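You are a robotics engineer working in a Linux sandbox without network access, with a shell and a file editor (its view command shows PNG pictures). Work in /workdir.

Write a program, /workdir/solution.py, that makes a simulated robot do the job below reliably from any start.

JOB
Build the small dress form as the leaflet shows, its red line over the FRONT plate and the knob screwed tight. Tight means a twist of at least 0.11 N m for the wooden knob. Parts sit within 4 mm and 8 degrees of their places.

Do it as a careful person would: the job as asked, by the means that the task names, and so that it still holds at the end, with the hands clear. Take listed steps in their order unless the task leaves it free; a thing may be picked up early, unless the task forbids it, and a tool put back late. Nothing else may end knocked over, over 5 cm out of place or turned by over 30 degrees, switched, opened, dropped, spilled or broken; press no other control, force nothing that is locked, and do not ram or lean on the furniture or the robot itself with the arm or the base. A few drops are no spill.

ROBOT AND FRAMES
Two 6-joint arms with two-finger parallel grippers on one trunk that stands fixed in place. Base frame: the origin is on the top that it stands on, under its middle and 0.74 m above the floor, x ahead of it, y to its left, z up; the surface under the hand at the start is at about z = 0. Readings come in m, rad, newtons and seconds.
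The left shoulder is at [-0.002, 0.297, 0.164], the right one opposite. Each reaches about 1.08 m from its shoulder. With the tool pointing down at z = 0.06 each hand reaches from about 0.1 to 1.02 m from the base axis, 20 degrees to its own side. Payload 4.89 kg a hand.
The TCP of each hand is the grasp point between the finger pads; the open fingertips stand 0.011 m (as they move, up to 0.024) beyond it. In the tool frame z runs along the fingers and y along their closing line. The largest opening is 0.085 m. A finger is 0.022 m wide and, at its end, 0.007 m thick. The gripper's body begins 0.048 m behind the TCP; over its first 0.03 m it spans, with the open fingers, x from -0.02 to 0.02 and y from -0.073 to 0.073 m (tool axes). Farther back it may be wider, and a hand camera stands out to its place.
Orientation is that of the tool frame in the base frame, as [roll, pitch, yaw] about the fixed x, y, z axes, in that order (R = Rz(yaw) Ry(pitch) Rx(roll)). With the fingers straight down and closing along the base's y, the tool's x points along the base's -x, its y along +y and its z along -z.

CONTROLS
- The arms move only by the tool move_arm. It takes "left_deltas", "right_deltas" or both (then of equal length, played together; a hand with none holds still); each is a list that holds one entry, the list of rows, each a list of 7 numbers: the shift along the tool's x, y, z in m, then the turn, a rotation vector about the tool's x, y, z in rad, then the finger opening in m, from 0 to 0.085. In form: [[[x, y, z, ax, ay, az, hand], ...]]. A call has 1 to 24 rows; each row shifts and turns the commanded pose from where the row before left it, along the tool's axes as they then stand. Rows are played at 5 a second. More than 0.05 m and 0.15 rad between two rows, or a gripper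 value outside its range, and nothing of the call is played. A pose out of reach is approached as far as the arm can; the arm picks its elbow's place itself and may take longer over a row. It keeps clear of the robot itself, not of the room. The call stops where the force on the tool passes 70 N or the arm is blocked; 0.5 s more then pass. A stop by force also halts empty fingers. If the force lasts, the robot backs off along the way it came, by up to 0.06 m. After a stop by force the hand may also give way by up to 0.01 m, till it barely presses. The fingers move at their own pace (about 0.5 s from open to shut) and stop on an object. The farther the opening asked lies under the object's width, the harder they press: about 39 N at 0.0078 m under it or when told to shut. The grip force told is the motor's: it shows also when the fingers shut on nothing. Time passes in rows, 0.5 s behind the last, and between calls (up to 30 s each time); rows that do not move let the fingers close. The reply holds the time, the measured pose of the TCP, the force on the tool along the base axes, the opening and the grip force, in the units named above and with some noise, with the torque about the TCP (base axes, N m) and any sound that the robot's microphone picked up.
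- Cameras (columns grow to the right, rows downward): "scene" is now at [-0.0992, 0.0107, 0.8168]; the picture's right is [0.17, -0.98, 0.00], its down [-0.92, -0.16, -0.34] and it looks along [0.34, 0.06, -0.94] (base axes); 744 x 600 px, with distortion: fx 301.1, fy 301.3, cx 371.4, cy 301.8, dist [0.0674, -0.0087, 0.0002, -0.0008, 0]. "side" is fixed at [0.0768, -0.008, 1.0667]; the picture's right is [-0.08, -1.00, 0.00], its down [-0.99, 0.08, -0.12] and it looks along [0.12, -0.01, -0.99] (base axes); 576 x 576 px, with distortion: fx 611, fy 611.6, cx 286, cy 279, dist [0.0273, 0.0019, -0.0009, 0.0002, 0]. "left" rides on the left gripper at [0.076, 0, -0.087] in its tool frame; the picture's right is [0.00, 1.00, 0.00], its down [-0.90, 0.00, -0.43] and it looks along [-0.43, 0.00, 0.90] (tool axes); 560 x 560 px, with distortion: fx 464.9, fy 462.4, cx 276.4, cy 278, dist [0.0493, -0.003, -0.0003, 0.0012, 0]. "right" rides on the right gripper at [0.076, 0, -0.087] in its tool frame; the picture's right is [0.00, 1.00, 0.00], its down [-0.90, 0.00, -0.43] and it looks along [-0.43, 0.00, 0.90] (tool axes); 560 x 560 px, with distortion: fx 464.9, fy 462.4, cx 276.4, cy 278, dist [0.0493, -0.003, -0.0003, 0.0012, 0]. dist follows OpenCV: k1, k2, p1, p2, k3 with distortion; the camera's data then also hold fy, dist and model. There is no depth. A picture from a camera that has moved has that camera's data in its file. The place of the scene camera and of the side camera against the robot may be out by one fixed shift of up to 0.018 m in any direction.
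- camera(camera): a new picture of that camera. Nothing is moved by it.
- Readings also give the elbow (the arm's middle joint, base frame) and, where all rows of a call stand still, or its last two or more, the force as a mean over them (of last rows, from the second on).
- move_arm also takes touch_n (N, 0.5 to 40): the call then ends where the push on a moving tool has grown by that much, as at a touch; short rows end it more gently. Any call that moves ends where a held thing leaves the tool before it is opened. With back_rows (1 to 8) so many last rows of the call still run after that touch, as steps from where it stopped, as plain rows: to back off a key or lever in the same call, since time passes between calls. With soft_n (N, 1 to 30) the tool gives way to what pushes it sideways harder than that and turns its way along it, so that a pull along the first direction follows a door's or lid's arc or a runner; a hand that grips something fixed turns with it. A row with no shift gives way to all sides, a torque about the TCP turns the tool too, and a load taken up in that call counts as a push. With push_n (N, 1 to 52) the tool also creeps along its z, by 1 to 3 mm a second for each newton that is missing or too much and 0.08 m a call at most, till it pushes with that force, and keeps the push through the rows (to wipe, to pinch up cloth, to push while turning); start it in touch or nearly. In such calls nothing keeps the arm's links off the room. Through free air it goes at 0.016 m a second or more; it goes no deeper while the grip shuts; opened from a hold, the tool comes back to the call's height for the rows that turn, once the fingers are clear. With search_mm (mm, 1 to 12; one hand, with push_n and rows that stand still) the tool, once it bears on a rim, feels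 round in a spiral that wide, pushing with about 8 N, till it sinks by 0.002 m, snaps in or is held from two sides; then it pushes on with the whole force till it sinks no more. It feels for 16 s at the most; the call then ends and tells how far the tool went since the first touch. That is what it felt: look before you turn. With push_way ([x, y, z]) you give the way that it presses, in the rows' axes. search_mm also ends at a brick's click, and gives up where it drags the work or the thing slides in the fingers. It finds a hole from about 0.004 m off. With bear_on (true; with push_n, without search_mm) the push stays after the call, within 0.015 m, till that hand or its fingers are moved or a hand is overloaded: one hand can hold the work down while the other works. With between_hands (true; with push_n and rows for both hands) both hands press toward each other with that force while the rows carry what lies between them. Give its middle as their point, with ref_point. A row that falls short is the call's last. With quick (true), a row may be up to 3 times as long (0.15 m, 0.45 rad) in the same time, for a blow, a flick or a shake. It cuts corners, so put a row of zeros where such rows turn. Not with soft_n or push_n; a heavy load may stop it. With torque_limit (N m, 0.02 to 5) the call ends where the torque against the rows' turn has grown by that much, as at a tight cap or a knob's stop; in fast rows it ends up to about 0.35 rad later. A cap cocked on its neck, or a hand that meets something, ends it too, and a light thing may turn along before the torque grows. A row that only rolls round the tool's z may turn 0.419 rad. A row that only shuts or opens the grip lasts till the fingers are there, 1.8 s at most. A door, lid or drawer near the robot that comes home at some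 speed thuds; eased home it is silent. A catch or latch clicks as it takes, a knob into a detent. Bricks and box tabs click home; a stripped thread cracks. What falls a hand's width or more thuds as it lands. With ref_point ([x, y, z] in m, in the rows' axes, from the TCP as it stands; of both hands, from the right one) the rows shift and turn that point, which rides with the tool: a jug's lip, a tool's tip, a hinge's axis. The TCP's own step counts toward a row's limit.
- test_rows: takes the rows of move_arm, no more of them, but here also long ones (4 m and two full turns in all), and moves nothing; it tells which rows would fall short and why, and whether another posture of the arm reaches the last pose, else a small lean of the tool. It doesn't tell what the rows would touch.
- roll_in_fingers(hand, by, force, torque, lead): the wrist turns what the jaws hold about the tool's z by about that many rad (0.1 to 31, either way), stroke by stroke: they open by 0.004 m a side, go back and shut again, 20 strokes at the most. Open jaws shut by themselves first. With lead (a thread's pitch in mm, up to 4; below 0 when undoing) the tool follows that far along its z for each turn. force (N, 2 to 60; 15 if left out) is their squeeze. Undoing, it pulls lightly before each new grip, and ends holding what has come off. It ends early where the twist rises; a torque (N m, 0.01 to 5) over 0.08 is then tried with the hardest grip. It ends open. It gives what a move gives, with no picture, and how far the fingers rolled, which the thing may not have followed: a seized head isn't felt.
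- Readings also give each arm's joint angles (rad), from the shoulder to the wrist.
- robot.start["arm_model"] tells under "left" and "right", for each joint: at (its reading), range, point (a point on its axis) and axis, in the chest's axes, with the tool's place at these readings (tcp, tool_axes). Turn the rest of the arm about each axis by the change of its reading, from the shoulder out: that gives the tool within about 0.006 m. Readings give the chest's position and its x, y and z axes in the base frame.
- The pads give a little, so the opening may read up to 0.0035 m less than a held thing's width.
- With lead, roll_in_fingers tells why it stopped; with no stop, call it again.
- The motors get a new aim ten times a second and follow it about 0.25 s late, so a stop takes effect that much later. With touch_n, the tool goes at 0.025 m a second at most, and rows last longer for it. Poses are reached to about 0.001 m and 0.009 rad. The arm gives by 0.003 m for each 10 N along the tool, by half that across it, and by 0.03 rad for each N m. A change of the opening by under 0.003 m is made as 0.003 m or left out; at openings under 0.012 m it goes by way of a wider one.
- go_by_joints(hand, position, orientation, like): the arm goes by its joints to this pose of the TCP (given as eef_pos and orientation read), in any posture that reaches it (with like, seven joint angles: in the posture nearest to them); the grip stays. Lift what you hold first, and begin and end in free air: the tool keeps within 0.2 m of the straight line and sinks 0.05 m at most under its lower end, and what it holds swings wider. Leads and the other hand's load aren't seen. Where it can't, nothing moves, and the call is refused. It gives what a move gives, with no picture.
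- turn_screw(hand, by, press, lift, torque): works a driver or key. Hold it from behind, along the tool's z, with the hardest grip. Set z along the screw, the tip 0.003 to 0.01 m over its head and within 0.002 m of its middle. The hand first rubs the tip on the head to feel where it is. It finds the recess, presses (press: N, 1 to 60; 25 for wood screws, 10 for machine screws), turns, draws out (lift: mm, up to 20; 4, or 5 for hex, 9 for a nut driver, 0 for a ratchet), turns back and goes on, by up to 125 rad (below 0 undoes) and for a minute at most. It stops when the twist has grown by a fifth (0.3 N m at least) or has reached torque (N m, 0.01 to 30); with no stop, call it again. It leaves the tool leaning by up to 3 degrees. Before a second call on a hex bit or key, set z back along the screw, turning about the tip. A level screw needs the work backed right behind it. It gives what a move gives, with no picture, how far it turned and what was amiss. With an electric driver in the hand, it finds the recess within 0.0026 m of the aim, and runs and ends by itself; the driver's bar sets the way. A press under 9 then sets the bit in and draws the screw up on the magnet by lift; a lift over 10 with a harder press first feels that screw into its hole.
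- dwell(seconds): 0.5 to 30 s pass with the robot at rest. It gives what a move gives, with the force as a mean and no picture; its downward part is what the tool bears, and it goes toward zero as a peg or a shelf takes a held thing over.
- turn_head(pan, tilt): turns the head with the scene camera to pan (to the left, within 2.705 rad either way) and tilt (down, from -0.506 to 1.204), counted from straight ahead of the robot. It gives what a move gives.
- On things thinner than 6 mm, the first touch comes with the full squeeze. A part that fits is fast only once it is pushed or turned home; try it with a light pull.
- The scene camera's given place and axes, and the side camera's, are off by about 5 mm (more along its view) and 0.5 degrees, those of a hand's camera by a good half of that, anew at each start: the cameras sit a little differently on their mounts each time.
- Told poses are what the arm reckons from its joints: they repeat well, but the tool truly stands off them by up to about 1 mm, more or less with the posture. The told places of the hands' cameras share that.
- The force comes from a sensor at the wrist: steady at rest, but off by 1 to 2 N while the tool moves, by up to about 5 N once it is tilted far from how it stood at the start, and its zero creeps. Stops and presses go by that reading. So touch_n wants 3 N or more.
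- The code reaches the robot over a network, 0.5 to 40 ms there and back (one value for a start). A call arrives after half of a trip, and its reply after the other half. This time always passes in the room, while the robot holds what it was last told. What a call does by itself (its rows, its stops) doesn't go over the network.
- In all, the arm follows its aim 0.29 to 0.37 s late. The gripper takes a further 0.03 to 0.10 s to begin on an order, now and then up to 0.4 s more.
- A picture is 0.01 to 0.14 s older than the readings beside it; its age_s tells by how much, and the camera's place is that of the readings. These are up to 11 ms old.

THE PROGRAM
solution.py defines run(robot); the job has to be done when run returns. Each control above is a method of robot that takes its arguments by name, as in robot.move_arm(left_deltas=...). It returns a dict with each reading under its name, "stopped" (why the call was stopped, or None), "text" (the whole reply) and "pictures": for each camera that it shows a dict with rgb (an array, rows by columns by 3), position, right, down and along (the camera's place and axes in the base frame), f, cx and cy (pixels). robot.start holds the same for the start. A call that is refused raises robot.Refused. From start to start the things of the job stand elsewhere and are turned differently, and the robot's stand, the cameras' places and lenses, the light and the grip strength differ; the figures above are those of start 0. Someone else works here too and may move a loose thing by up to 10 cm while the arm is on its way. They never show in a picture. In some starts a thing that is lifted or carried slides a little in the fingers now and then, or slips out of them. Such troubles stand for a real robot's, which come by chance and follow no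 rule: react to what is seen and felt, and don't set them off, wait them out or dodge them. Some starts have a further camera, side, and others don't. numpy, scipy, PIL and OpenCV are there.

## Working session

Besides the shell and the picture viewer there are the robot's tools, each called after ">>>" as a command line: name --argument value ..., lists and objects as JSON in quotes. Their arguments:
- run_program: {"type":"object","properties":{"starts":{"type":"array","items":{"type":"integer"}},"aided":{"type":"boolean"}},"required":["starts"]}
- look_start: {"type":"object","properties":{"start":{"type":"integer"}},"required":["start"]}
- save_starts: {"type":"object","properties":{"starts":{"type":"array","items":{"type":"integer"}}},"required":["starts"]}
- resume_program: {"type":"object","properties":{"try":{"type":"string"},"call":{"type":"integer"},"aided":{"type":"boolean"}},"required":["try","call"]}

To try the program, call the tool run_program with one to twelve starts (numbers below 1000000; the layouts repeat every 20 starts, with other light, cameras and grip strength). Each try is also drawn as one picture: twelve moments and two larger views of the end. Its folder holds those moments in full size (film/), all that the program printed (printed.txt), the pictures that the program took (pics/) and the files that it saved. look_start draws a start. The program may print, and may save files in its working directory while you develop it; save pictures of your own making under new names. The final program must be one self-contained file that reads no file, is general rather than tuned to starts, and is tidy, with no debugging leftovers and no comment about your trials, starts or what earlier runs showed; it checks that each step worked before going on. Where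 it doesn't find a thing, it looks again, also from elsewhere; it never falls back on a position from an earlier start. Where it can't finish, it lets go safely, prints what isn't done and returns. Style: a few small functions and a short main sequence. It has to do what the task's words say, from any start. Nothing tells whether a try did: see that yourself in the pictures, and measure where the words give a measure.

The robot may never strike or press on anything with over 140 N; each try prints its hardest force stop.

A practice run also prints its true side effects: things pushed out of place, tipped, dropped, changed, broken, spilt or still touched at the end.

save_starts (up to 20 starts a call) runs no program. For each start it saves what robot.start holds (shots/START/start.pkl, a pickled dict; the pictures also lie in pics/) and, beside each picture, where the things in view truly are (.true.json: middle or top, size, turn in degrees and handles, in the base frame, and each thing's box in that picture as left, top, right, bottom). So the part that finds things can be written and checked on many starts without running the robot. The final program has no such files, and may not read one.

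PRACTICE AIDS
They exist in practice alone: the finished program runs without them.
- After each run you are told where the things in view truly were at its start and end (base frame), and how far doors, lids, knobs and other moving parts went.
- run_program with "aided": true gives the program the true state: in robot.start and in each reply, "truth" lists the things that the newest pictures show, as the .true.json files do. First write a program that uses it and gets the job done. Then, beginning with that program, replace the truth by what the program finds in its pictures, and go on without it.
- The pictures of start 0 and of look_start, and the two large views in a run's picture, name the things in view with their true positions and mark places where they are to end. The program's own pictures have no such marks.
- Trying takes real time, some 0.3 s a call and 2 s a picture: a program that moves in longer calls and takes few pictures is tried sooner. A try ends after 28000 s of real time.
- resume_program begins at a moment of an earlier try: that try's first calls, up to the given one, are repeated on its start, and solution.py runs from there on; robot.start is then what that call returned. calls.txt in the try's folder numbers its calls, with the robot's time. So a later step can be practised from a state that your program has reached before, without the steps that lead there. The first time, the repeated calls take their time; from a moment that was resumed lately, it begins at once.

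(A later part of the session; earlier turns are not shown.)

```bash
cd /workdir/dev; cat src/d_*.py src/e_*.py
```

```text
# ----------------------------------------------------------------------------------------------------------- seeing

class View:
    """A picture, the pose of its camera and the faces that stand in its way, by name."""

    def __init__(self, picture, pose, screens):
        self.picture, self.pose, self.screens = picture, pose, screens
        self.image = picture["rgb"].astype(np.float32)

    def project(self, points):
        lens = self.picture
        x, y, z = np.moveaxis((points - self.pose[:3, 3]) @ self.pose[:3, :3], -1, 0)
        x, y = x / np.maximum(z, 1e-3), y / np.maximum(z, 1e-3)
        k1, k2, p1, p2 = lens["dist"][:4]
        r2 = np.minimum(x * x + y * y, 4)
        k = 1 + k1 * r2 + k2 * r2 * r2
        return np.stack([lens["cx"] + lens["f"] * (x * k + 2 * p1 * x * y + p2 * (r2 + 2 * x * x)),
                         lens["cy"] + lens["fy"] * (y * k + 2 * p2 * x * y + p1 * (r2 + 2 * y * y))], -1)

    def shows(self, pixels):
        return ((pixels > 4) & (pixels < np.array(self.image.shape[1::-1]) - 5)).all(-1)

    def eye_in(self, pose):
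        return placed(inv(pose), self.pose[:3, 3])

    def only(self, *names):
        """The same view with none but the named screens."""
        return View(self.picture, self.pose, {name: self.screens[name] for name in names})

    def across(self, points, directions):
        """The pixels of points on edges, and the directions across these edges in the picture."""
        pixels = self.project(points)
        return pixels, unit(self.project(points + 1e-4 * directions) - pixels)[:, ::-1] * [-1, 1]


def finger_faces(gap):
    tip, y = tip_reach(gap) / MM, gap / 2 / MM
    boxes = [(13, 6, tip - 40, tip + 2, y + 4.5), (20, 18, -80, tip - 33, y + 16), (10, 5, tip - 40, tip - 8, y + 12)]
    return np.concatenate([block(*size, y=side * middle).faces for *size, middle in boxes for side in (-1, 1)])


def is_hidden(points, eye, faces):
    rays, corners = points - eye, faces - eye
    normals = np.cross(corners[:, 1] - corners[:, 0], corners[:, 2] - corners[:, 0])
    levels = (normals * corners[:, 0]).sum(1)
    sides = np.cross(corners, np.roll(corners, -1, 1))
    middle = rays.mean(0)
    near = (levels < 0) & (sides @ middle < norm(sides, axis=2) * norm(rays - middle, axis=1).max()).all(1)
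    hit = (rays * (1 - 0.003 / norm(rays, axis=1, keepdims=True))) @ normals[near].T < levels[near]
    for side in range(3):
        hit &= rays @ sides[near, side].T <= 0
    return hit.any(1)


def in_sight(view, name, pose, points):
    """Which of these points on a thing, given in its frame, the view should show."""
    points, others = placed(pose, points), [faces for other, faces in view.screens.items() if other != name]
    seen = view.shows(view.project(points))
    if seen.any():
        screens = np.concatenate([placed(pose, shape_of(name).faces)] + others)
        seen[seen] = ~is_hidden(points[seen], view.pose[:3, 3], screens)
    return seen


def outline(view, name, pose, spacing=4.0):
    """Points on those edges of a thing that the view should show, and the edges' directions, in the thing's frame."""
    shape = shape_of(name)
    to_eye = unit(view.eye_in(pose) - shape.edges[:, :2].mean(1))
    facing = (shape.edges[:, 2:] * to_eye[:, None]).sum(2)
    ends = shape.edges[(facing.prod(1) < 0) | (shape.sharp & (facing.max(1) > 0.15)), :2]
    lengths = norm(np.diff(view.project(placed(pose, ends)), axis=1)[:, 0], axis=1)
    run = np.r_[0, np.cumsum(np.minimum(lengths, 1500))]
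    index, share = np.divmod(np.interp(np.arange(spacing / 2, run[-1], spacing), run, np.arange(len(run))), 1)
    start, end = ends[index.astype(int)].transpose(1, 0, 2)
    points = start + share[:, None] * (end - start)
    keep = in_sight(view, name, pose, points)
    return points[keep], unit(end - start)[keep]


def nearest_edges(view, pixels, across, reach):
    """How far across each pixel the nearest clear edge lies, and its strength from 0 to 1."""
    steps = np.arange(-reach - 1.5, reach + 1.6, 0.5)
    line = pixels[:, None] + steps[:, None] * across[:, None]
    colours = np.mean([cv2.remap(view.image, np.float32(line + across[:, None, ::-1] * [side, -side]), None,
                                 cv2.INTER_CUBIC, borderMode=cv2.BORDER_REPLICATE) for side in (-1.5, 0, 1.5)], 0)
    change = colours[:, 3:] + colours[:, 2:-1] - colours[:, 1:-2] - colours[:, :-3]
    size, contrast = norm(change, axis=2), norm(change / (colours[:, 2:-1] + colours[:, 1:-2] + 60), axis=2)
    before, here, after, offsets = size[:, :-2], size[:, 1:-1], size[:, 2:], steps[3:-2] - 0.25
    strength = np.minimum(contrast[:, 1:-1] / 0.15, 1) * (here >= before) * (here > after)
    best = np.argmax(strength * np.exp(-0.7 * (offsets / reach) ** 2), 1)
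    before, here, after, strength = (a[np.arange(len(best)), best] for a in (before, here, after, strength))
    return offsets[best] + 0.25 * np.clip((before - after) / (before - 2 * here + after - 1e-6), -1, 1), strength


def match_edges(view, name, pose, reach):
    """Outline points, the pixels of the edges found near them, the directions across and the strengths."""
    points, directions = outline(view, name, pose)
    if len(points) < 8:
        return np.zeros((0, 3)), np.zeros((0, 2)), np.zeros((0, 2)), np.zeros(0)
    pixels, across = view.across(placed(pose, points), directions @ pose[:3, :3].T)
    offsets, strength = nearest_edges(view, pixels, across, reach)
    return points, pixels + offsets[:, None] * across, across, strength


def support(views, name, pose):
    """The share of the thing's outline that lies on edges in the views."""
    strength = np.concatenate([match_edges(view, name, pose, 1.5)[3] for view in views])
    return strength.sum() / (len(strength) + 10)


def fit(views, name, pose, slack, pivot, start=np.zeros(6), reaches=(8, 5, 3, 2, 2), camera_slack=np.zeros(6)):
    """Moves a pose till the thing's outline lies on the edges in the views; gives it and the camera's correction.

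    The slack tells how far it is expected to shift along and turn about the axes of the pivot.
    """
    scale = np.r_[slack, camera_slack]
    freedoms = np.diag(scale)[scale > 0]

    def poses_at(x):
        twists = x @ freedoms
        return pivot @ from_twist(twists[:6]) @ inv(pivot) @ pose, from_twist(twists[6:])

    def as_told(x):
        thing, correction = poses_at(x)
        return [view.pose @ inv(view.pose @ correction) @ thing for view in views]

    def misses(x):
        return np.concatenate([((view.project(placed(thing, points)) - pixels) * across).sum(1)
                               for view, thing, (points, pixels, across, _) in zip(views, as_told(x), matches)])

    x = np.r_[start, np.zeros(6)][scale > 0]
    for reach in reaches:
        matches = [match_edges(view, name, thing, reach) for view, thing in zip(views, as_told(x))]
        trust = np.concatenate([match[3] for match in matches]) ** 2
        trust *= 100 * len(views) / (len(trust) + 100)
        miss, step = misses(x), 0 * x
        slopes = np.array([(misses(x + 0.01 * axis) - miss) / 0.01 for axis in np.eye(len(x))])
        for k in range(8):
            weights = trust / (1 + ((miss + step @ slopes) / (reach * max(0.25, 0.7 ** k))) ** 2)
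            step = -np.linalg.solve(slopes * weights @ slopes.T + np.eye(len(x)), slopes * weights @ miss + x)
        x = x + step
    return poses_at(x)


def edge_maps(view, tolerance):
    """For each of eight directions, how clear an edge lies within so many pixels."""
    image = cv2.GaussianBlur(view.image, (0, 0), 0.8 + tolerance / 6)
    gx, gy = (cv2.Sobel(image, cv2.CV_32F, *order) * (0.8 + tolerance / 6) / (image + 30) for order in ((1, 0), (0, 1)))
    change = [norm(gx * np.cos(k * PI / 8) + gy * np.sin(k * PI / 8), axis=2) for k in range(8)]
    disc = cv2.getStructuringElement(cv2.MORPH_ELLIPSE, (2 * int(tolerance * 0.7) + 1,) * 2)
    maps = [cv2.dilate(np.float32(np.clip((change[k] - 2 * change[k - 4]) / 0.3, 0, 1)), disc) for k in range(8)]
    maps = np.array([cv2.GaussianBlur(edges, (0, 0), tolerance / 2.5) for edges in maps])
    maps[:, [0, -1]] = maps[:, :, [0, -1]] = 0
    return maps - 0.4 * maps.mean(0)


def look_up(maps, directions, pixels):
    column, row = np.moveaxis(np.clip(pixels + 0.5, 0, np.array(maps.shape[:0:-1]) - 1).astype(int), -1, 0)
    return maps[directions, row, column]


def sketch(view, name, pose, count=90):
    """Some points of the outline in the thing's frame, and which of the eight directions runs across each."""
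    points, directions = outline(view, name, pose)
    chosen = np.unique(np.linspace(0, len(points), count, endpoint=False).astype(int))[:len(points)]
    across = view.across(placed(pose, points[chosen]), directions[chosen] @ pose[:3, :3].T)[1]
    return points[chosen], np.round(np.arctan2(across[:, 1], across[:, 0]) / (PI / 8)).astype(int) % 8


def locate(views, name, pose, slack, pivot):
    """The best fit from several likely starts within the slack, and its support."""
    starts = np.random.default_rng(0).normal(size=(3000, 6))
    variants = pivot @ from_twist(starts * slack) @ inv(pivot) @ pose
    scores = -0.005 * (starts ** 2).sum(1)
    for view in views:
        points, directions = sketch(view, name, pose)
        pixels = view.project(placed_in_each(variants, points))
        scores += look_up(edge_maps(view, 3), directions, pixels).sum(1) / (len(points) + 10) / len(views)
    fits = [fit(views, name, pose, slack, pivot, start)[0] for start in [0 * slack, *starts[np.argsort(-scores)[:4]]]]
    return max(((pose, support(views, name, pose)) for pose in fits), key=lambda found: found[1])


def search(views, name, spot, radius, rests, count=12):
    """Rough poses, the best first, for a thing that stands in one of the rests within the radius of a spot."""
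    size = max(norm(placed(rest, surface(name))[:, :2], axis=1).max() for rest in rests)
    top = max(placed(rest, surface(name))[:, 2].max() for rest in rests)
    step = max(size / 20, 0.0025)
    margin, span = int(size / step) + 2, int(radius / step)
    z, y, x = np.mgrid[0:top / step + 2, -span - margin:span + margin + 1, -span - margin:span + margin + 1] * step
    volumes = []
    for view in views:
        maps = edge_maps(view, step * view.picture["f"] / norm(view.pose[:3, 3] - spot))
        volume = look_up(maps, slice(None), view.project(np.stack([x, y, z], -1) + spot))
        volumes.append(np.lib.stride_tricks.sliding_window_view(volume, (2 * span + 1,) * 2, (2, 3)))
    found = []
    for pose in [turn("z", yaw) @ rest for rest in rests for yaw in np.arange(0, 2 * PI, 2 * step / size)]:
        scores, total = 0, 10
        for view, volume in zip(views, volumes):
            points, directions = sketch(view.only(), name, shift(*spot) @ pose)
            i, j, k = np.round(placed(pose, points) / step).astype(int).T
            scores, total = scores + volume[directions, k, j + margin, i + margin].sum(0), total + len(points)
        j, i = np.unravel_index(np.argmax(scores), np.shape(scores))
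        found.append((scores[j, i] / total, shift(*spot + step * np.array([i - span, j - span, 0])) @ pose))
    return [pose for _, pose in sorted(found, key=lambda item: -item[0])[:count]]


def red_line(views, name, pose):
    """Up to 1 if the views show the red line where this pose has it, down to -1 if they show none there."""
    if name not in ("hip", "waist", "bust"):
        return 0
    middles = shape_of(name).edges[:, :2].mean(1)
    _, y, z = middles[(abs(middles[:, 0]) < 1e-4) & (middles[:, 1] < -0.0135)].T
    heights = np.linspace(0.002, z.max() - 0.002, 20)
    line, votes = np.c_[0 * heights, np.interp(heights, z, y) - 0.0005, heights], []
    for view in views:
        red, green = view.image[..., 0], view.image[..., 1]
        is_red = cv2.dilate(np.uint8(red - green > 0.3 * (red + green + 20)), np.ones((11, 11)))
        seen = in_sight(view, name, pose, line) & (unit(view.eye_in(pose) - line)[:, 1] < -0.3)
        votes += list(2.0 * look_up(is_red[None], 0, view.project(placed(pose, line[seen]))) - 1)
    return sum(votes) / (len(votes) + 5)


def colours_at(view, points):
    return look_up(view.image.transpose(2, 0, 1), slice(None), view.project(points)) + 8


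def has_its_colour(views, name, pose):
    """Whether the views show the part's stuff in this pose: yellow brass, dark wood or pale cloth."""
    faces, colours = shape_of(name).faces, []
    normals = np.cross(faces[:, 1] - faces[:, 0], faces[:, 2] - faces[:, 0])
    for view in views:
        areas = (normals @ view.eye_in(pose)).clip(0).cumsum()
        points = faces[np.searchsorted(areas, np.linspace(0, areas[-1], 150))].mean(1)
        colours.append(colours_at(view, placed(pose, points[in_sight(view, name, pose, points)])))
    red, green, blue = np.concatenate(colours, 1)
    brass, wood = blue < 0.66 * green, (green < 90) & (red > 1.17 * green)
    right = brass if name in ("pole", "dish", "neck plate") else wood if name in ("column", "knob") else ~brass & ~wood
    return right.sum() > 0.15 * len(right)


def brass_beyond(view, pose):
    """How far the pole's brass goes on below this pose; its long edges cannot tell that it has slid along them."""
    facing = view.eye_in(pose) * [1, 1, 0]
    line = placed(pose, 0.005 * facing / abs(facing).max() - np.arange(80)[:, None] * MM * UP)
    _, green, blue = colours_at(view, line)
    return np.cumprod((blue < 0.48 * green) & view.shows(view.project(line))).sum() * MM


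# ------------------------------------------------------------------------------------- the robot and what it knows

class Rig:
    """The robot with its working hand, and what is known of the things."""

    def __init__(self, robot):
        self.robot, self.now, self.hand = robot, robot.start, HANDS[0]
        self.openings = dict.fromkeys(HANDS, WIDEST)
        self.corrections = {}   # of the cameras on their mounts
        self.poses = {}         # of the things that stand or lie somewhere
        self.held = {}          # the part in the hand, with its pose in the tool frame
        self.lost = {}          # the last known poses of parts that are not there any more
        self.former = {}        # the poses from which parts have been taken
        self.shunned = []       # the tool poses of grips that have failed
        self.done = {}          # the parts that are built in, with their poses in the foot's frame
        self.loads = {"leaflet": {}, **{board: on_pegs(board) for board in PEGS}, "foot": self.done}
        self.unseen = []        # the space that has not been looked into
        self.is_tight = False   # the knob
        self.whim, self.random = 0, np.random.default_rng(0)    # after a mishap the choices are varied

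    def reading(self, name):
        return np.array(self.now[f"{self.hand}_{name}"])

    @property
    def joints(self):
        return {hand: np.delete(self.now[f"{hand}_joint angles"], 2) for hand in HANDS}

    @property
    def gap(self):
        return float(self.reading("finger_gap"))

    @property
    def tool(self):
        pose = shift(*self.reading("eef_pos"))
        pose[:3, :3] = Rotation.from_euler("xyz", self.reading("orientation")).as_matrix()
        return pose

    def solids(self, without=()):
        return [(pose @ place, size) for name, pose in self.poses.items() if name not in without
                for place, size in SOLIDS[kind(name)]]

    def place(self, carrier, pose):
        """Notes where the leaflet, a board or the foot is, and with it all that it carries."""
        self.poses.update({carrier: pose, **{name: pose @ place for name, place in self.loads[carrier].items()}})

    def laden(self, carrier):
        return sum((shape_of(name).moved(place) for name, place in self.loads[carrier].items()), shape_of(carrier))

    def remove(self, name):
        """Notes that a part has left its place, and gives the pose that it had."""
        for load in self.loads.values():
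            load.pop(name, None)
        self.former[name] = self.poses.pop(name)
        return self.former[name]

    def on_tool(self):
        return np.concatenate([hand_beads(self.gap)] + [part_beads(*held) for held in self.held.items()])

    def play(self, poses, **options):
        """Takes the tool through the poses, five a second; tells why it stopped short, if it did."""
        rows = [[*to_twist(inv(a) @ b).tolist(), self.openings[self.hand]] for a, b in zip([self.tool] + poses, poses)]
        for first in range(0, len(rows), 24):
            self.now = self.robot.move_arm(**{f"{self.hand}_deltas": [rows[first:first + 24]]}, **options)
            if self.held and ("left the tool" in str(self.now["stopped"]) or self.gap < self.openings[self.hand] + 0.004):
                name, in_tool = self.held.popitem()
                self.lost[name] = self.tool @ in_tool
                raise Mishap("it slipped out of the fingers")
            if self.now["stopped"]:
                return self.now["stopped"]
        return None

    def slide(self, goal, step=0.015):
        """Goes straight to the goal and comes to rest."""
        if self.play(between(self.tool, goal, step) + [goal]):
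            raise Mishap("the hand was stopped on its way")

    def feel(self, goal, step=0.001, force=8, **options):
        """Goes straight toward the goal; tells whether a touch ended that."""
        return bool(self.play(between(self.tool, goal, step, 0.02), touch_n=force, **options))

    def load(self):
        """The downward force on the resting tool."""
        self.now = self.robot.dwell(seconds=0.5)
        return -self.reading("force")[2]

    def set_opening(self, opening):
        opening = float(np.clip(opening, 0, WIDEST))
        if opening != self.openings[self.hand]:
            self.openings[self.hand] = opening
            self.play([self.tool] * 2)

    def travel(self, goal):
        """Goes to these joint angles by a way that is clear of everything known."""
        start, around = self.joints[self.hand], (self.on_tool(), self.solids() + self.unseen, self.joints)
        at_ends = clearance(self.hand, [start, goal], *around)

        def is_free(joints):
            near_ends = at_ends - 0.002 + 0.05 * abs(joints[:, None] - [start, goal]).max(2)
            return (clearance(self.hand, joints, *around) > np.minimum(near_ends.min(1), 0.018)).all()

        way = find_way(is_free, start, goal) if at_ends[1] > 0 else None
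        log("travel", self.hand, goal, at_ends, way and len(way))
        if way is None:
            raise Mishap("there is no free way for the arm")
        joints = np.concatenate([joint_line(a, b, 0.004) for a, b in zip(way, way[1:])])
        tools = link_poses(self.hand, joints)[-1]
        turns = Rotation.from_matrix(tools[:-1, :3, :3].transpose(0, 2, 1) @ tools[1:, :3, :3]).magnitude()
        times = np.max([norm(np.diff(tools[:, :3, 3], axis=0), axis=1) / 0.035, turns / 0.125,
                        abs(np.diff(joints, axis=0)).max(1) / 0.125], 0).cumsum()
        stopped = self.play(list(tools[1:][np.diff(np.floor(times), prepend=0) > 0]) + [tools[-1]] * 3)
        if stopped or abs(self.joints[self.hand] - goal).max() > 0.08:
            raise Mishap("the arm did not get where it was sent")

    def reach(self, tool):
        self.travel(joints_for(self.hand, tool, 0.03)[0])

    def has_room(self, tools):
        return clearance(self.hand, joints_for(self.hand, tools), self.on_tool(), self.solids()) > 0.012

    def park(self):
        self.travel(PARKED[self.hand])

    def use(self, hand):
        if hand != self.hand:
            self.park()
            self.hand = hand

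    def screens(self, tool):
        things = {**self.poses, **{name: tool @ in_tool for name, in_tool in self.held.items()}}
        return {"fingers": placed(tool, finger_faces(self.gap)),
                **{name: placed(pose, shape_of(name).faces) for name, pose in things.items()}}

    def snap(self):
        picture = self.robot.camera(camera=self.hand)["pictures"][self.hand]
        pose = shift(*picture["position"])
        pose[:3, :3] = Rotation.from_matrix(np.c_[picture["right"], picture["down"], picture["along"]]).as_matrix()
        return View(picture, pose @ self.corrections.get(self.hand, np.eye(4)), self.screens(self.tool))

    def vantage(self, hand, point, distance, slants, taken, without):
        """The cost and the joint angles of the handiest pose from which a hand's camera has the point in sight."""
        headings, slant = (np.radians(a).ravel() for a in np.meshgrid(range(0, 360, 20), slants))
        cameras = pointing(headings, CAMERA_LEAN - slant) @ CAMERA
        cameras[:, :3, 3] = point - distance * cameras[:, :3, 2]
        joints = joints_for(hand, cameras @ inv(CAMERA))
        on_tool = self.on_tool() if self.held else np.concatenate([hand_beads(gap) for gap in (0.02, 0.05, WIDEST)])
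        room = clearance(hand, joints, on_tool, self.solids() + self.unseen)
        sight = point - cameras[:, None, :3, 2] * np.linspace(0.03, distance, 12)[:, None]
        hidden = gap_to_solids(sight, np.zeros(12), self.solids(without) + MAST, 0.02)
        costs = abs(joints - (self.joints if hand == self.hand else PARKED)[hand]).max(1) + 3 * (hand != self.hand)
        costs += 2 * abs(slant - slant[0]) - 30 * np.minimum(room, 0.04) - 200 * hidden
        costs += self.whim * self.random.random(len(costs))
        for view in taken:
            costs += 10 * np.maximum(cameras[:, :3, 2] @ view.pose[:3, 2] - 0.8, 0) / 0.2
        costs = np.where((room > 0.016) & (hidden > 0), costs, np.inf)
        return costs.min(), joints[costs.argmin()]

    def look_at(self, point, distance, count=1, slants=(0, 14, -15, 28), hands=HANDS, through=()):
        """Up to so many views of the point from about that far, from different sides; slants in degrees from above."""
        views = []
        for _ in range(count):
            for extra in (0, 0.06, 0.14):
                offers = {hand: self.vantage(hand, point, distance + extra, slants, views, through)
                          for hand in ([self.hand] if self.held else hands)}
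                hand = min(offers, key=lambda h: offers[h][0])
                if offers[hand][0] < np.inf:
                    self.use(hand)
                    self.travel(offers[hand][1])
                    self.set_opening(self.openings[hand] if self.held else WIDEST)
                    views.append(self.snap())
                    break
        if not views:
            raise Mishap("there is no room to look")
        return views
```

```bash
cd /workdir/dev; cat src/f_*.py src/g_*.py
```

```text
# ------------------------------------------------------------------------------------------ choosing how to hold

@dataclass
class Part:
    base: str           # what it goes onto
    seat: float         # its height there, in mm
    depth: float        # how far it slides to get there
    turns: int          # in how many ways it fits
    lowest: float       # how far down on it the fingers usually come
    headings: tuple     # of the tool in its frame, in degrees: the pads lie on flats
    tilts: tuple        # of the tool, the best first
    holds: tuple        # the heights at which it can be held in any other way


SQUARE, ROUND, SIDEWAYS = (0, 180, 90, 270), tuple(np.arange(16) * 22.5 + 11.25), (0, 180)
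BESIDE_POLE = (-36, -31, -45, -22, 65, 55, 0, 15, -12, 30)
PARTS = {
    "pole": Part("foot", 13, 24, 4, 100, SQUARE, (-35, -45), (95, 125, 155)),
    "dish": Part("pole", 24, 222, 4, -1, ROUND, (-37, -45, 0), (-2, 8, 16)),
    "column": Part("pole", 29, 217, 4, 14, ROUND, (-37, -45, 0), (21,)),
    "hip": Part("pole", 71, 175, 1, 5, SIDEWAYS, BESIDE_POLE, (20, 35, 50)),
    "waist": Part("pole", 121, 125, 1, 7, SIDEWAYS, BESIDE_POLE, (14,)),
    "bust": Part("pole", 149, 97, 1, 62, SQUARE + ROUND, (0, -12), (12, 26, 75)),
    "neck plate": Part("pole", 225, 21, 4, 2, ROUND, (0, -12), (-6, -2, 5, 12, 16)),
    "knob": Part("pole", 235, 11, 6, 6, ROUND, (0,), (14, 19)),
    "arm": Part("bust", 56.3, 17.5, 2, -28, (165, 195, 15, 345), (0, 15, -15, 30, -30), (-20, -50, -75)),
}
ASIDE = {-31: -7, -22: -9, 55: 8}       # by tilt: how far beside the bore the fingers hold, to clear the pole
STANDING = ("dish", "column", "hip", "waist", "bust", "neck plate", "knob")
BACK, LIFT, HOVER, PLAY = 0.05, 0.045, 0.06, 0.016


def usual_holds(name):
    """Where the pads are, in the part's frame, to take it upright from above, and what each way costs."""
    part = PARTS[name]
    for rank, tilt in enumerate(part.tilts):
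        for heading in part.headings:
            on_shoulders = name == "bust" and heading not in SIDEWAYS
            height = part.lowest + 4 * on_shoulders + 11 * abs(np.sin(np.radians(tilt))) + 9 * np.cos(np.radians(tilt))
            hook_side = np.cos(np.radians(heading)) if name == "arm" else 0
            aside = ASIDE.get(tilt, 0) + 6 * hook_side      # the pads must not pinch the hook's bracket
            pads = turn("z", np.radians(heading)) @ shift(aside * MM, 0, height * MM) @ pointing(0, np.radians(tilt))
            yield pads, rank + 3 * (hook_side > 0) + 5 * on_shoulders


def other_holds(name):
    """Ways to hold the part from any side, with the pads more or less far over it."""
    part = PARTS[name]
    for heading in {"arm": range(15, 360, 30), "hip": SQUARE, "waist": SQUARE, "bust": SQUARE}.get(name, part.headings):
        for tilt in range(-180, 180, 15):
            for height in part.holds:
                for short in (0, 5, 9, 14):
                    pads = shift(z=height * MM) @ pointing(*np.radians([heading, tilt])) @ shift(z=-short * MM)
                    yield pads, 20 + short


def span_between(points, pads, margin=0.0):
    """How far the points reach toward the one and the other pad."""
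    x, y, z = placed(inv(pads), points).T
    inside = y[(abs(x) < 0.011 + margin) & (z > -0.028 - margin) & (z < 0.009 + margin)]
    return np.array([inside.min(initial=1), inside.max(initial=-1)])


@cache
def grips(name):
    """The poses of the tool in the part's frame by which it can be held, the widths and the costs."""
    points, rows = surface(name), []
    tree = cKDTree(points)
    for pads, cost in [*usual_holds(name), *other_holds(name)]:
        span = span_between(points, pads)
        width = round(span[1] - span[0], 3)
        if 0.008 < width < WIDEST - 0.006:
            tool = pads @ shift(0, span.mean(), 0.009 - tip_reach(width))
            taper = np.diff(span_between(points, pads, 0.002) - span_between(points, pads, -0.003))[0]
            hand = hand_beads(width + 0.002)
            if cost < 20 or taper < 0.005 and (tree.query(placed(tool, hand[:, :3]))[0] > hand[:, 3] - 0.001).all():
                rows.append((tool, width, cost + 1000 * taper * (cost >= 20)))
    return [np.array(column) for column in zip(*rows)]


def room_for(rig, hand, name, tools, widths, rise):
    """For each tool pose the room that the arm has in coming there from behind and in rising from it."""
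    tools = np.array(tools)
    stations = [tools @ shift(z=-BACK), tools] + [shift(z=z) @ tools for z in np.linspace(0, rise, 4)[1:]]
    joints = joints_for(hand, np.stack(stations, 1)).reshape(len(tools), -1, 6)
    for failed in rig.shunned:
        joints[norm((tools - failed) * [0.04, 0.04, 0.04, 1], axis=(1, 2)) < 0.025] = np.nan
    solids, room = rig.solids(without=[name]), np.zeros(len(tools))
    for i in np.nonzero(abs(np.diff(joints, axis=1)).max((1, 2)) < 0.7)[0]:
        on_tool = np.r_[hand_beads(min(widths[i] + PLAY, WIDEST), 0.008), hand_beads(widths[i], 0.008)]
        gaps = clearance(hand, joints[i], on_tool, solids)
        room[i] = (gaps.min() > 0.0095) * np.minimum(gaps, 0.03).mean()
    return room


def rise_from(rig, name, pose):
    """How far a part has to be lifted from this pose to be free."""
    return LIFT if seat_under(rig, name, pose, 0.012) is None else PARTS[kind(name)].depth * MM + HOVER


def is_handy(name, pose):
    """Which grips on the part in this pose come from above and stay off the table."""
    tools, widths, _ = grips(kind(name))
    x, y, z, height = (pose @ tools)[:, 2].T
    tips = height + z * tip_reach(widths) - 0.011 * abs(x) - (widths + PLAY) / 2 * abs(y)
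    return (z < 0.1) & (abs(y) < 0.6) & (tips > 0.001) & (height - 0.115 * z > 0.05)


def merits(rig, name, pose, among):
    """By hand and grip, how well the part can be taken from this pose or brought to it; zero where it can't."""
    tools, widths, costs = grips(kind(name))
    tools, table = pose @ tools, np.zeros((len(HANDS), len(tools)))
    for row, hand, chosen in zip(table, HANDS, (among + table > 0) & is_handy(name, pose)):
        if chosen.any():
            row[chosen] = room_for(rig, hand, name, tools[chosen], widths[chosen], rise_from(rig, name, pose))
    return table * 0.95 ** costs


def seats(rig, name):
    """The poses, in the frame of its base, in which the part may end."""
    part = PARTS[kind(name)]
    poses = turn("z", np.arange(part.turns) * 2 * PI / part.turns) @ shift(z=part.seat * MM)
    if kind(name) == "arm":
        taken = [seat[0, 3] for other, seat in rig.done.items() if kind(other) == "arm"]
        return [pose for pose in poses @ shift(x=58.4 * MM) if all(pose[0, 3] * x < 0 for x in taken)]
    return list(poses)


def base_of(rig, name):
    return rig.poses[PARTS[kind(name)].base]


def seat_under(rig, name, pose, within):
    """The seat that lies under this pose and is turned most like it, if there is one."""
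    near = [seat for seat in seats(rig, name) if norm((base_of(rig, name) @ seat - pose)[:2, 3]) < within]
    return min(near, key=lambda seat: norm((base_of(rig, name) @ seat - pose)[:3, :3]), default=None)


def free_places(rig, name, rests):
    """Poses, in no order, in which the part could rest on the bare table."""
    for k, (x, y, yaw) in enumerate(rig.random.uniform([0.12, -0.42, 0], [0.45, 0.42, 2 * PI], (1200, 3))):
        pose = shift(x, y) @ turn("z", yaw) @ rests[k % len(rests)]
        part = part_beads(name, pose)
        if gap_to_solids(part[None, :, :3], part[:, 3], rig.solids(without=[name]) + MAST)[0] > 0.02:
            yield pose


def stopovers(rig, name, taking, rests, onward):
    """Some free places to which the part can be brought, and from which one of the onward grips can take it."""
    rests = [rest for rest in rests if (taking * is_handy(name, rest)).any() and (onward * is_handy(name, rest)).any()]
    offers = []
    for place in free_places(rig, name, rests) if rests else ():
        table = taking * merits(rig, name, place, taking)
        if table.any():
            table *= (onward * merits(rig, name, place, onward)).max()
        if table.any():
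            offers.append((table, place, False))
        if len(offers) == 10:
            break
    return offers


def options(rig, name):
    """Lists of offers, the most direct first: merits by hand and grip, where to go, and whether that is the seat."""
    pose, usual = rig.poses[name], grips(kind(name))[2] < 20

    def putting(among):
        return [(merits(rig, name, base_of(rig, name) @ seat, among), seat) for seat in seats(rig, name)]

    def seating(among):
        return np.max([table for table, _ in putting(among)], 0)

    for among in (usual, ~usual):
        taking = merits(rig, name, pose, among)
        if among is usual or name not in STANDING:
            yield [(taking * table, seat, True) for table, seat in putting(taking)]
        if name in STANDING:
            yield stopovers(rig, name, taking, [np.eye(4)], seating(usual))
    onward = is_handy(name, np.eye(4)) if name in STANDING else seating(True)
    for rests in (on_its_side(name), [lying(name, 90, roll) for roll in (90, 270)], [resting(name, pose)]):
        yield stopovers(rig, name, taking, rests, onward)
    yield stopovers(rig, name, taking, [resting(name, pose)], is_handy(name, pose))


def plan(rig, name):
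    """The hand, the number of the grip, where to go and whether that is the seat."""
    for offers in options(rig, name):
        table = np.array([offer[0] * [[1 + 0.1 * (hand == rig.hand)] for hand in HANDS] for offer in offers])
        log("plan", name, len(offers), (table > 0).sum())
        if table.any():
            table *= 1 + rig.whim * rig.random.random(table.shape)
            offer, hand, grip = np.unravel_index(np.argmax(table), table.shape)
            return HANDS[hand], grip, *offers[offer][1:]
    rig.shunned.clear()
    raise Mishap("no grip suits")


# ---------------------------------------------------------------------------------------------- finding the things

SEEN, SURE = 0.55, 0.7      # the least support of a thing that is really there, and more than chance gives
UPRIGHT = np.array([4 * MM, 4 * MM, 0, 0, 0, 0.04])
ON_TABLE = np.array([4 * MM, 4 * MM, 0.5 * MM, 0.004, 0.004, 0.04])
LOOSE = np.array([4 * MM, 4 * MM, 4 * MM, 0.15, 0.15, 0.15])
SPINNING = np.array([0.5 * MM, 0.5 * MM, 0.5 * MM, 0.005, 0.005, 0.25])
IN_HAND = np.array([2.5 * MM, 1 * MM, 2.5 * MM, 0.01, 0.06, 0.015])
WOBBLE = np.array([1.5 * MM, 1.5 * MM, 0.6 * MM, 0.015, 0.015, 0.025])
SEATED = np.array([3 * MM, 3 * MM, 3 * MM, 0.02, 0.02, 0.04])
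OVERVIEW = [np.array([0.25, y, 0]) for y in (-0.25, 0, 0.25)]
REGIONS = [np.array([x, y, 0]) for x in (0.15, 0.4) for y in (0, 0.28, -0.28)]
SPOTS = [np.array([x, y, 0]) for x in (0.08, 0.26, 0.44, 0.6) for y in np.arange(-0.45, 0.82, 0.18)]


def relocate(rig, views, name, slack, least=SEEN):
    """Corrects the known pose of a part from the views; tells whether it is there."""
    pose, score = locate(views, name, rig.poses[name], slack, shift(*middle(name, rig.poses[name])))
    log("relocate", name, to_twist(inv(rig.poses[name]) @ pose) * 1000, score, has_its_colour(views, name, pose))
    if score < least or not has_its_colour(views, name, pose):
        return False
    rig.poses[name] = pose
    return True


def best_of(views, name, poses, slack, is_possible=lambda pose: True):
    """The one of these rough poses that accounts for the most edges, corrected, and its score."""
    found = []
    for pose in poses:
        pose = fit(views, name, pose, slack, shift(*middle(name, pose)), reaches=(14, 9, 6, 4, 2.5, 2))[0]
        score = is_possible(pose) * (support(views, name, pose) + 0.15 * red_line(views, name, pose))
        found.append((max(score - 0.4, 0) * sum(len(outline(view, name, pose)[0]) for view in views), pose, score))
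    return max(found, key=lambda item: item[0], default=(0, None, 0))[1:]


def could_lie(rig, name, pose, leeway=0.0):
    """Whether a part in this pose would be neither in the air nor inside of something."""
    points = placed(pose, surface(name))
    gaps = gap_to_solids(points[:, None], np.zeros(1), rig.solids(without=[name]) + MAST + ROOM)
    is_borne = points[:, 2].min() < 0.03 or seat_under(rig, name, pose, 0.012) is not None
    return is_borne and gaps.min() < 0.006 + leeway and (gaps < -0.002 - leeway).mean() < 0.12


def look_alikes(name, pose):
    """The poses for which this one could be mistaken: the part turned over, or the round knob turned any way."""
    if name == "knob":
        turns = [turn("z", k * PI / 4) @ turn("x", PI / 2) for k in range(8)] + [np.eye(4), turn("x", PI)]
    else:
        turns = [pose @ turn("z", spin) @ turn("x", flip) for spin in (0, PI) for flip in (0, PI)]
    return [shift(*middle(name, pose) - middle(name, other)) @ other for other in turns]


def inspect(rig, name, guess):
    """Looks closely at a part that is known only roughly; gives its pose and the score."""
    rig.poses[name] = guess
    views = rig.look_at(middle(name, guess), 0.18, 3, (28, 14, 42, -25), through=[name])
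    del rig.poses[name]
    fits = [locate(views, name, pose, LOOSE, shift(*middle(name, pose)))[0] for pose in look_alikes(name, guess)]
    fits = [locate(views, name, pose, SPINNING, pose)[0] for pose in fits]
    pose, score = best_of(views, name, fits, LOOSE, lambda pose: could_lie(rig, name, pose))
    log("inspect", name, to_twist(pose) * 1000, score, has_its_colour(views, name, pose))
    return pose, score * has_its_colour(views, name, pose)


def guesses(rig, name):
    """Rough poses of a lost part: where it came from, on top of its base, or on the table, the nearest first."""
    seat, last = seat_under(rig, name, rig.lost[name], 0.03), middle(name, rig.lost[name]) * [1, 1, 0]
    if 0 < norm(rig.lost[name] - rig.former[name]) and norm((rig.lost[name] - rig.former[name])[:2, 3]) < 0.02:
        yield rig.former[name]
    if seat is not None:
        yield base_of(rig, name) @ seat @ shift(z=max(PARTS[kind(name)].depth - 11, 7) * MM)
    rests = [lying(name, tilt, roll) for tilt in range(0, 360, 30) for roll in (0, 90)]
    for spot in [last] + sorted(SPOTS, key=lambda other: norm(other - last)):
        try:
            views = rig.look_at(spot + 0.03 * UP, 0.3, 2, (14, 0, -15, 28), through=rig.poses)
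        except Mishap:
            continue
        poses = [pose for pose in search(views, name, spot + 0.004 * UP, 0.11, rests, 60)
                 if could_lie(rig, name, pose, 0.004) and has_its_colour(views, name, pose)]
        pose, score = best_of(views, name, poses[:16], LOOSE, lambda pose: could_lie(rig, name, pose, 0.002))
        log("hunt", name, spot, len(poses), score, pose if pose is None else to_twist(pose) * 1000)
        if score > SEEN - 0.1:
            yield pose


def hunt(rig, name):
    """Searches for a lost part till it is found beyond doubt, or else takes the best find."""
    finds = []
    for guess in guesses(rig, name):
        finds.append(inspect(rig, name, guess))
        if finds[-1][1] > SURE:
            break
    pose, score = max(finds, key=lambda found: found[1], default=(None, 0))
    if score < SEEN:
        raise Mishap("it is nowhere to be seen")
    rig.poses[name] = pose
    del rig.lost[name]


def is_there(rig, name):
    """Looks at a part where it is thought to be, and if need be again from other sides."""
    if not any(name in rig.loads[board] for board in PEGS):
        rig.poses[name], score = inspect(rig, name, rig.poses[name])
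        return score > SEEN + 0.07
    point = middle(name, rig.poses[name])
    return (relocate(rig, rig.look_at(point, 0.18, through=[name]), name, ON_TABLE)
            or relocate(rig, rig.look_at(point, 0.2, 2, (28, 14, 42), through=[name]), name, ON_TABLE))


def seek(rig, views, carrier, spots, least):
    """Finds the leaflet, a board or the foot near one of the spots; tells whether it is there."""
    views, shape, found = [view.only("fingers") for view in views], rig.laden(carrier), []
    for spot in spots:
        found.append(best_of(views, shape, search(views, shape, spot, 0.15, [np.eye(4)], 4), 3 * UPRIGHT))
        if found[-1][1] > 0.78:
            break
    pose, score = max(found, key=lambda item: item[1])
    log("seek", carrier, to_twist(pose) * 1000, np.array([item[1] for item in found]))
    if score > least:
        rig.place(carrier, pose)
    return score > least


def calibrate(rig, hand):
    """Finds how the hand's camera sits on its mount, from views of the foot from several sides."""
    foot = rig.poses["foot"]
    views = rig.look_at(placed(foot, 0.03 * UP), 0.16, 4, (28, 0, 14, -15, 40), [hand], ["foot"])
    rig.poses["foot"], rig.corrections[hand] = fit(views, "foot", foot, UPRIGHT, foot, reaches=(20, 14, 10, 7, 5, 3, 2),
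                                                   camera_slack=[3 * MM] * 3 + [0.006] * 3)
    log("calibrate", hand, len(views), to_twist(rig.corrections[hand]) * 1000, to_twist(rig.poses["foot"]) * 1000)


def look_over(rig, carrier):
    """Looks more closely at a board or the foot, and searches for the parts that are missing on it."""
    shape, pose = rig.laden(carrier), rig.poses[carrier]
    views = rig.look_at(middle(carrier, pose), 0.3, 2, (14, 0, 28, -15), through=rig.poses)
    fits = [locate([view.only("fingers") for view in views], shape, pose @ turn("z", k * PI / 2), UPRIGHT, pose)
            for k in range(4 if carrier == "foot" else 1)]
    log("look over", carrier, np.array([f[1] for f in fits]), to_twist(inv(pose) @ fits[0][0]) * 1000)
    rig.place(carrier, max(fits, key=lambda item: item[1])[0])
    for name in PEGS.get(carrier, ()):
        if name in rig.loads[carrier] and not (relocate(rig, views, name, ON_TABLE / 3, 0.65) or is_there(rig, name)):
            rig.lost[name] = rig.remove(name)
            hunt(rig, name)


def survey(rig):
    """Finds everything on the table, first from high up and then from nearer."""
    views, missing = [], list(rig.loads)
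    for slants, least in (((0, 14, -15), SEEN + 0.1), ((28, 14), SEEN)):
        views += [view for spot in OVERVIEW for view in rig.look_at(spot, 0.52, 1, slants, through=rig.poses)]
        missing = [carrier for carrier in missing if not seek(rig, views, carrier, REGIONS, least)]
        if not missing:
            break
    else:
        raise Mishap(f"the {missing[0]} is nowhere to be seen")
    rig.unseen = []
    for hand in sorted(HANDS, key=lambda hand: hand != rig.hand):
        calibrate(rig, hand)
    for carrier in ("foot", *PEGS):
        look_over(rig, carrier)


def follow(rig, carrier):
    """Looks from high up whether a board or the foot has been moved, and if so finds it again."""
    pose = rig.poses[carrier]
    views = rig.look_at(pose[:3, 3], 0.45, 2, through=rig.poses)
    nearby, score = locate([view.only("fingers") for view in views], rig.laden(carrier), pose, UPRIGHT, pose)
    log("follow", carrier, to_twist(inv(pose) @ nearby) * 1000, score)
    if seek(rig, views, carrier, [pose[:3, 3]], max(score + 0.1, SEEN)):
        look_over(rig, carrier)
    elif score > SEEN:
        rig.place(carrier, nearby)


def find(rig, name):
    """Makes sure where a part is, even if it has fallen or been moved."""
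    for board in PEGS:
        if name in rig.loads[board]:
            if not rig.whim and is_there(rig, name):
                return
            follow(rig, board)
    if name in rig.poses and not is_there(rig, name):
        rig.lost[name] = rig.remove(name)
    if name in rig.lost:
        hunt(rig, name)


def clear_the_view(rig):
    """Raises each hand over everything on the table, draws it out from under the shelf and parks it."""
    rig.unseen = UNSEEN
    for rig.hand in sorted(HANDS, key=lambda hand: rig.now[f"{hand}_eef_pos"][0]):
        for x in (0.58, 0.33):
            rig.slide(shift(min(x - rig.tool[0, 3], 0), 0, max(0.295 - rig.tool[2, 3], 0)) @ rig.tool, 0.02)
        rig.park()


def nominal(rig, name):
    """Where the foot or a built-in part is if the pole stands straight."""
    return rig.poses["foot"] @ rig.done.get(name, np.eye(4))


def locate_base(rig, views, name):
    """Corrects the pose of what a part goes onto, and of all that is built with it, unless it is out of sight."""
    if sum(len(outline(view, name, rig.poses[name])[0]) for view in views) < 30:
        log("base out of sight")
        return
    slack = ON_TABLE / 2 if name == "foot" else WOBBLE
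    pose, score = locate(views, name, nominal(rig, name), slack, rig.poses["foot"] @ shift(z=0.025))
    log("base", name, to_twist(inv(nominal(rig, name)) @ pose) * 1000, score)
    if score < SEEN - 0.1:
        raise Mishap(f"the {name} is not where it was")
    change = pose @ inv(rig.poses[name])
    for other in {name, *rig.done}:
        rig.poses[other] = change @ rig.poses[other]


def locate_in_hand(rig, view, name):
    pose, score = locate([view], name, rig.tool @ rig.held[name], IN_HAND, rig.tool @ shift(z=0.012))
    if score < SEEN + 0.15:
        pose, score = locate([view], name, pose, 3 * IN_HAND, rig.tool @ shift(z=0.012))
    if kind(name) == "arm":
        pose, score = locate([view], name, pose, SPINNING / 2, pose)
    if name == "pole" and (slid := brass_beyond(view, pose)) > 0.003:
        pose, score = locate([view], name, pose @ shift(z=-slid), IN_HAND / 2, rig.tool @ shift(z=0.012))
    log("in hand", name, to_twist(inv(rig.tool @ rig.held[name]) @ pose) * 1000, score)
    if score > SEEN - 0.1:
        rig.held[name] = inv(rig.tool) @ pose
        view.screens[name] = placed(pose, shape_of(name).faces)


def is_seated(rig, name, pose):
    """Looks from two sides whether the part sits in this pose, and notes where it is, or that it is lost."""
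    last = rig.lost.pop(name, pose)
    rig.poses[name] = pose
    views = rig.look_at(middle(name, pose), 0.18, 2, (42, 28, 55), through=[name, "pole"])
    if not relocate(rig, views, name, SEATED):
        rig.lost[name] = last
        rig.remove(name)
        return False
    miss, backward = to_twist(inv(pose) @ rig.poses[name]), rig.poses[name] @ turn("z", PI)
    log("seated", name, miss * 1000, red_line(views, name, rig.poses[name]), red_line(views, name, backward))
    if red_line(views, name, backward) > red_line(views, name, rig.poses[name]) + 0.6:
        rig.poses[name] = backward
        return False
    return norm(miss[:2]) < 0.01 and abs(miss[2]) < 0.003 and norm(miss[3:5]) < 0.1
```

```bash
cd /workdir/dev; cat src/h_*.py
```

```text
# ---------------------------------------------------------------------------------------------------------- the job

STEPS = ("pole", "dish", "column", "hip", "waist", "bust", "neck plate", "knob", "first arm", "second arm")
NUDGES = [(0, 0), (0, 0), (1.2, 0), (-1.2, 0), (0, 1.2), (0, -1.2), (2.5, 0), (-2.5, 0)]
TWISTS = np.radians([0, 5, -5, 10, -10, 15, -15])
TIGHT = 0.15
TRIES = 14


def withdraw(rig):
    """Opens the fingers a little and backs away."""
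    rig.held.clear()
    rig.set_opening(rig.gap + PLAY)
    rig.feel(rig.tool @ shift(z=-BACK), 0.005, 10)


def grasp(rig, name, hand, grip):
    """Shuts the fingers on the part; gives the load that the empty hand reads in this attitude."""
    in_part, width = (column[grip] for column in grips(kind(name))[:2])
    log("take", name, hand, to_twist(in_part) * 1000, width)
    rig.shunned.append(rig.poses[name] @ in_part)
    rig.use(hand)
    rig.set_opening(width + PLAY)
    rig.reach(rig.poses[name] @ in_part @ shift(z=-BACK))
    if not relocate(rig, [rig.snap()], name, ON_TABLE / 2, SEEN - 0.1 * rig.whim):
        raise Mishap("it is not where it was")
    tare = rig.load()
    rig.feel(rig.poses[name] @ in_part, 0.004, 7)
    if (inv(rig.tool) @ rig.poses[name] @ in_part)[2, 3] > 0.004:
        log("short by", to_twist(inv(rig.tool) @ rig.poses[name] @ in_part) * 1000)
        rig.feel(rig.tool @ shift(z=-BACK), 0.005, 10)
        raise Mishap("the fingers met something")
    rig.set_opening(width - 0.012)
    log("gap", rig.gap, rig.reading("grasp_force"), rig.reading("force"))
    if abs(rig.gap - width) > 0.005:
        withdraw(rig)
        raise Mishap("the fingers missed it")
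    rig.shunned.pop()
    return tare


def lift(rig, name, tare):
    """Lifts the part clear, further if it slides in the fingers; puts it back if anything comes with it."""
    gripped, pose = rig.tool, rig.remove(name)
    clear = pose[2, 3] + rise_from(rig, name, pose)
    rig.held[name] = inv(gripped) @ pose
    if kind(name) == "arm" and pose[2, 2] > 0.99:
        rig.slide(pose @ inv(HANGING) @ inv(rig.held[name]))
    for height in (pose[2, 3] + 0.01, clear, clear, clear):
        rise = height - (rig.tool @ rig.held[name])[2, 3]
        if rise < 0.005:
            break
        touched = rig.feel(shift(z=rise) @ rig.tool, 0.004, 15)
        weight = rig.load() - tare
        log("lifted", name, rig.gap, weight)
        if touched or weight > (1.9 if kind(name) == "arm" else 3.2):
            rig.feel(gripped, 0.002, 15)
            rig.poses[name] = pose
            withdraw(rig)
            raise Mishap("it did not come free")
        if height == clear:
            locate_in_hand(rig, rig.snap(), name)


def set_down(rig, name, place):
    rig.reach(shift(z=LIFT) @ place @ inv(rig.held[name]))
    locate_in_hand(rig, rig.snap(), name)
    rig.feel(shift(z=0.008) @ place @ inv(rig.held[name]), 0.004)
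    touched = rig.feel(shift(z=-0.008) @ place @ inv(rig.held[name]), force=5)
    log("set down", touched, to_twist(inv(place) @ rig.tool @ rig.held[name]) * 1000)
    rig.poses[name] = shift(z=place[2, 3] - (rig.tool @ rig.held[name])[2, 3]) @ rig.tool @ rig.held[name]
    withdraw(rig)


def tool_over(rig, name, seat, height, x=0.0, y=0.0, twist=0.0):
    """The pose of the tool that holds the part so high over its seat, nudged and twisted."""
    return base_of(rig, name) @ seat @ shift(x * MM, y * MM, height) @ turn("z", twist) @ inv(rig.held[name])


def height_over(rig, name, seat):
    return (inv(base_of(rig, name) @ seat) @ rig.tool @ rig.held[name])[2, 3]


def peep_at(rig, base, above):
    """A pose of the tool beside this one from which the camera sees most of the base past the held part."""
    angles = np.arange(8) * PI / 4
    tools = np.concatenate([above[None]] + [shift(r * np.cos(angles), r * np.sin(angles)) @ above for r in (0.04, 0.07)])
    lens = rig.snap().picture
    seen = [len(outline(View(lens, tool @ CAMERA, rig.screens(tool)), base, rig.poses[base])[0]) for tool in tools]
    log("peep", np.array(seen), rig.has_room(tools) * 1)
    return tools[np.argmax(np.minimum(seen, 0.8 * max(seen)) * rig.has_room(tools))]


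def aim(rig, name, seat):
    """Brings the part over its seat, looking at both on the way."""
    part, views = PARTS[kind(name)], []
    rig.reach(peep_at(rig, part.base, tool_over(rig, name, seat, part.depth * MM + HOVER)))
    for is_last in (False, True):
        if is_last:
            rig.reach(tool_over(rig, name, seat, part.depth * MM + 0.035))
            rig.feel(tool_over(rig, name, seat, part.depth * MM + 0.012), 0.005)
        views.append(rig.snap())
        locate_in_hand(rig, views[-1], name)
        locate_base(rig, views, part.base)


def start_onto(rig, name, seat, nudge):
    """Feels whether the part goes onto its base; where it only catches part of the way, tries small twists."""
    depth = PARTS[kind(name)].depth * MM
    for twist in TWISTS:
        rig.feel(tool_over(rig, name, seat, min(height_over(rig, name, seat), depth) + 0.004, *nudge, twist), 0.003)
        touched = rig.feel(tool_over(rig, name, seat, max(depth - 0.018, 0.003), *nudge, twist), force=6)
        height = height_over(rig, name, seat)
        log("try", nudge, twist, touched, height * 1000, rig.reading("force"))
        if not touched or height < (depth - 0.0015 if name == "knob" else 0.004):
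            rig.held[name] = rig.held[name] @ turn("z", -twist)
            return True
        if height > depth - 0.004:
            break
    return False


def slide_home(rig, name, seat):
    """Lowers the part, giving way to its base; tells whether it has come down to its seat."""
    if height_over(rig, name, seat) > 0.01:
        rig.feel(tool_over(rig, name, seat, 0.005), 0.004, 12, soft_n=2)
    if height_over(rig, name, seat) < 0.012:
        rig.feel(tool_over(rig, name, seat, -0.006))
    log("seat", height_over(rig, name, seat) * 1000, rig.reading("force"))
    return height_over(rig, name, seat) < 0.008


def screw_tight(rig, seat):
    """Turns the knob, which is between the fingers and on its stud, till it is tight, and lets go."""
    rig.held.clear()
    rig.poses["knob"] = base_of(rig, "knob") @ seat
    for _ in range(5):
        rig.now = rig.robot.roll_in_fingers(hand=rig.hand, by=20, force=30, torque=TIGHT, lead=1.25)
        log("rolled", rig.now.get("fingers rolled"), rig.now["stopped"], rig.tool[:3, 3] * 1000)
        rig.is_tight = "torque asked for" in str(rig.now["stopped"])
        if rig.now["stopped"]:
            break
    withdraw(rig)


def put_on(rig, name, seat):
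    """Puts the held part into its seat and lets go."""
    for nudge in NUDGES:
        aim(rig, name, seat)
        if start_onto(rig, name, seat, nudge):
            if name == "knob":
                return screw_tight(rig, seat)
            if slide_home(rig, name, seat):
                rig.poses[name] = settled(name, base_of(rig, name) @ seat)
                return withdraw(rig)
        rig.feel(tool_over(rig, name, seat, PARTS[kind(name)].depth * MM + 0.015), 0.004, 20, soft_n=2)
    raise Mishap("it would not go on")


def put_aside(rig, name):
    """Lays the held part on a free place of the table: as flat as the hand can get it there."""
    flat = [np.eye(4)] * 24 * (name in STANDING) + on_its_side(name)
    for rests in [flat] + [[lying(name, tilt, roll) for roll in range(0, 360, 15)] for tilt in (80, 65, 45)]:
        for place in free_places(rig, name, rests):
            if room_for(rig, rig.hand, name, [place @ inv(rig.held[name])], [rig.gap], LIFT)[0]:
                return set_down(rig, name, place)
    raise Mishap("there is no room to put it down")


def bring(rig, name):
    """Takes the part a stage on: to its seat, or to a place on the table where a better grip is to be had."""
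    if rig.held:
        put_aside(rig, name)
        follow(rig, "foot")
    find(rig, name)
    seat = seat_under(rig, name, rig.poses[name], 0.006)
    hand, grip, end, is_seat = plan(rig, name)
    tare = grasp(rig, name, hand, grip)
    if name == "knob" and seat is not None:
        return screw_tight(rig, seat)
    lift(rig, name, tare)
    return put_on(rig, name, end) if is_seat else set_down(rig, name, end)


def is_built_in(rig, name):
    """If the part was last known over a seat, looks whether it sits there, and if so counts it as built in."""
    last = rig.poses.get(name, rig.lost.get(name))
    seat = None if rig.held else seat_under(rig, name, last, 0.03)
    if seat is None:
        return False
    place = rig.done.get(PARTS[kind(name)].base, np.eye(4)) @ settled(name, seat)
    if not is_seated(rig, name, rig.poses["foot"] @ place) or name == "knob" and not rig.is_tight:
        return False
    rig.done[name] = shift(*place[:3, 3]) if name == "pole" else place
    rig.poses[name] = nominal(rig, name)
    return True


def build_in(rig, name):
    """Brings one part into its place, by as many tries as it takes, within reason."""
    rig.whim, trouble = 0, "it does not sit in its place"
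    rig.done.pop(name, None)
    for _ in range(TRIES):
        try:
            if is_built_in(rig, name):
                return
            bring(rig, name)
        except (Mishap, rig.robot.Refused) as mishap:
            rig.whim, trouble = 1, mishap
            log("MISHAP", mishap)
            if name in rig.lost and rig.gap < WIDEST - 0.005:
                withdraw(rig)
    raise Mishap(f"the {name}: {trouble}")


def finish(rig):
    """Puts down what is still held and parks the hand."""
    try:
        for name in list(rig.held):
            put_aside(rig, name)
        rig.park()
    except (Mishap, rig.robot.Refused) as mishap:
        print(f"The hand could not be parked: {mishap}.")


def run(robot):
    rig = Rig(robot)
    try:
        clear_the_view(rig)
        survey(rig)
        for name in (*STEPS, "first arm"):      # the first arm is checked again once the second hangs
            log("=====", name, rig.now["time"])
            build_in(rig, name)
    except (Mishap, robot.Refused) as mishap:
        print(f"Stopped at {mishap}. Not done: {', '.join(name for name in STEPS if name not in rig.done)}.")
    finish(rig)
```

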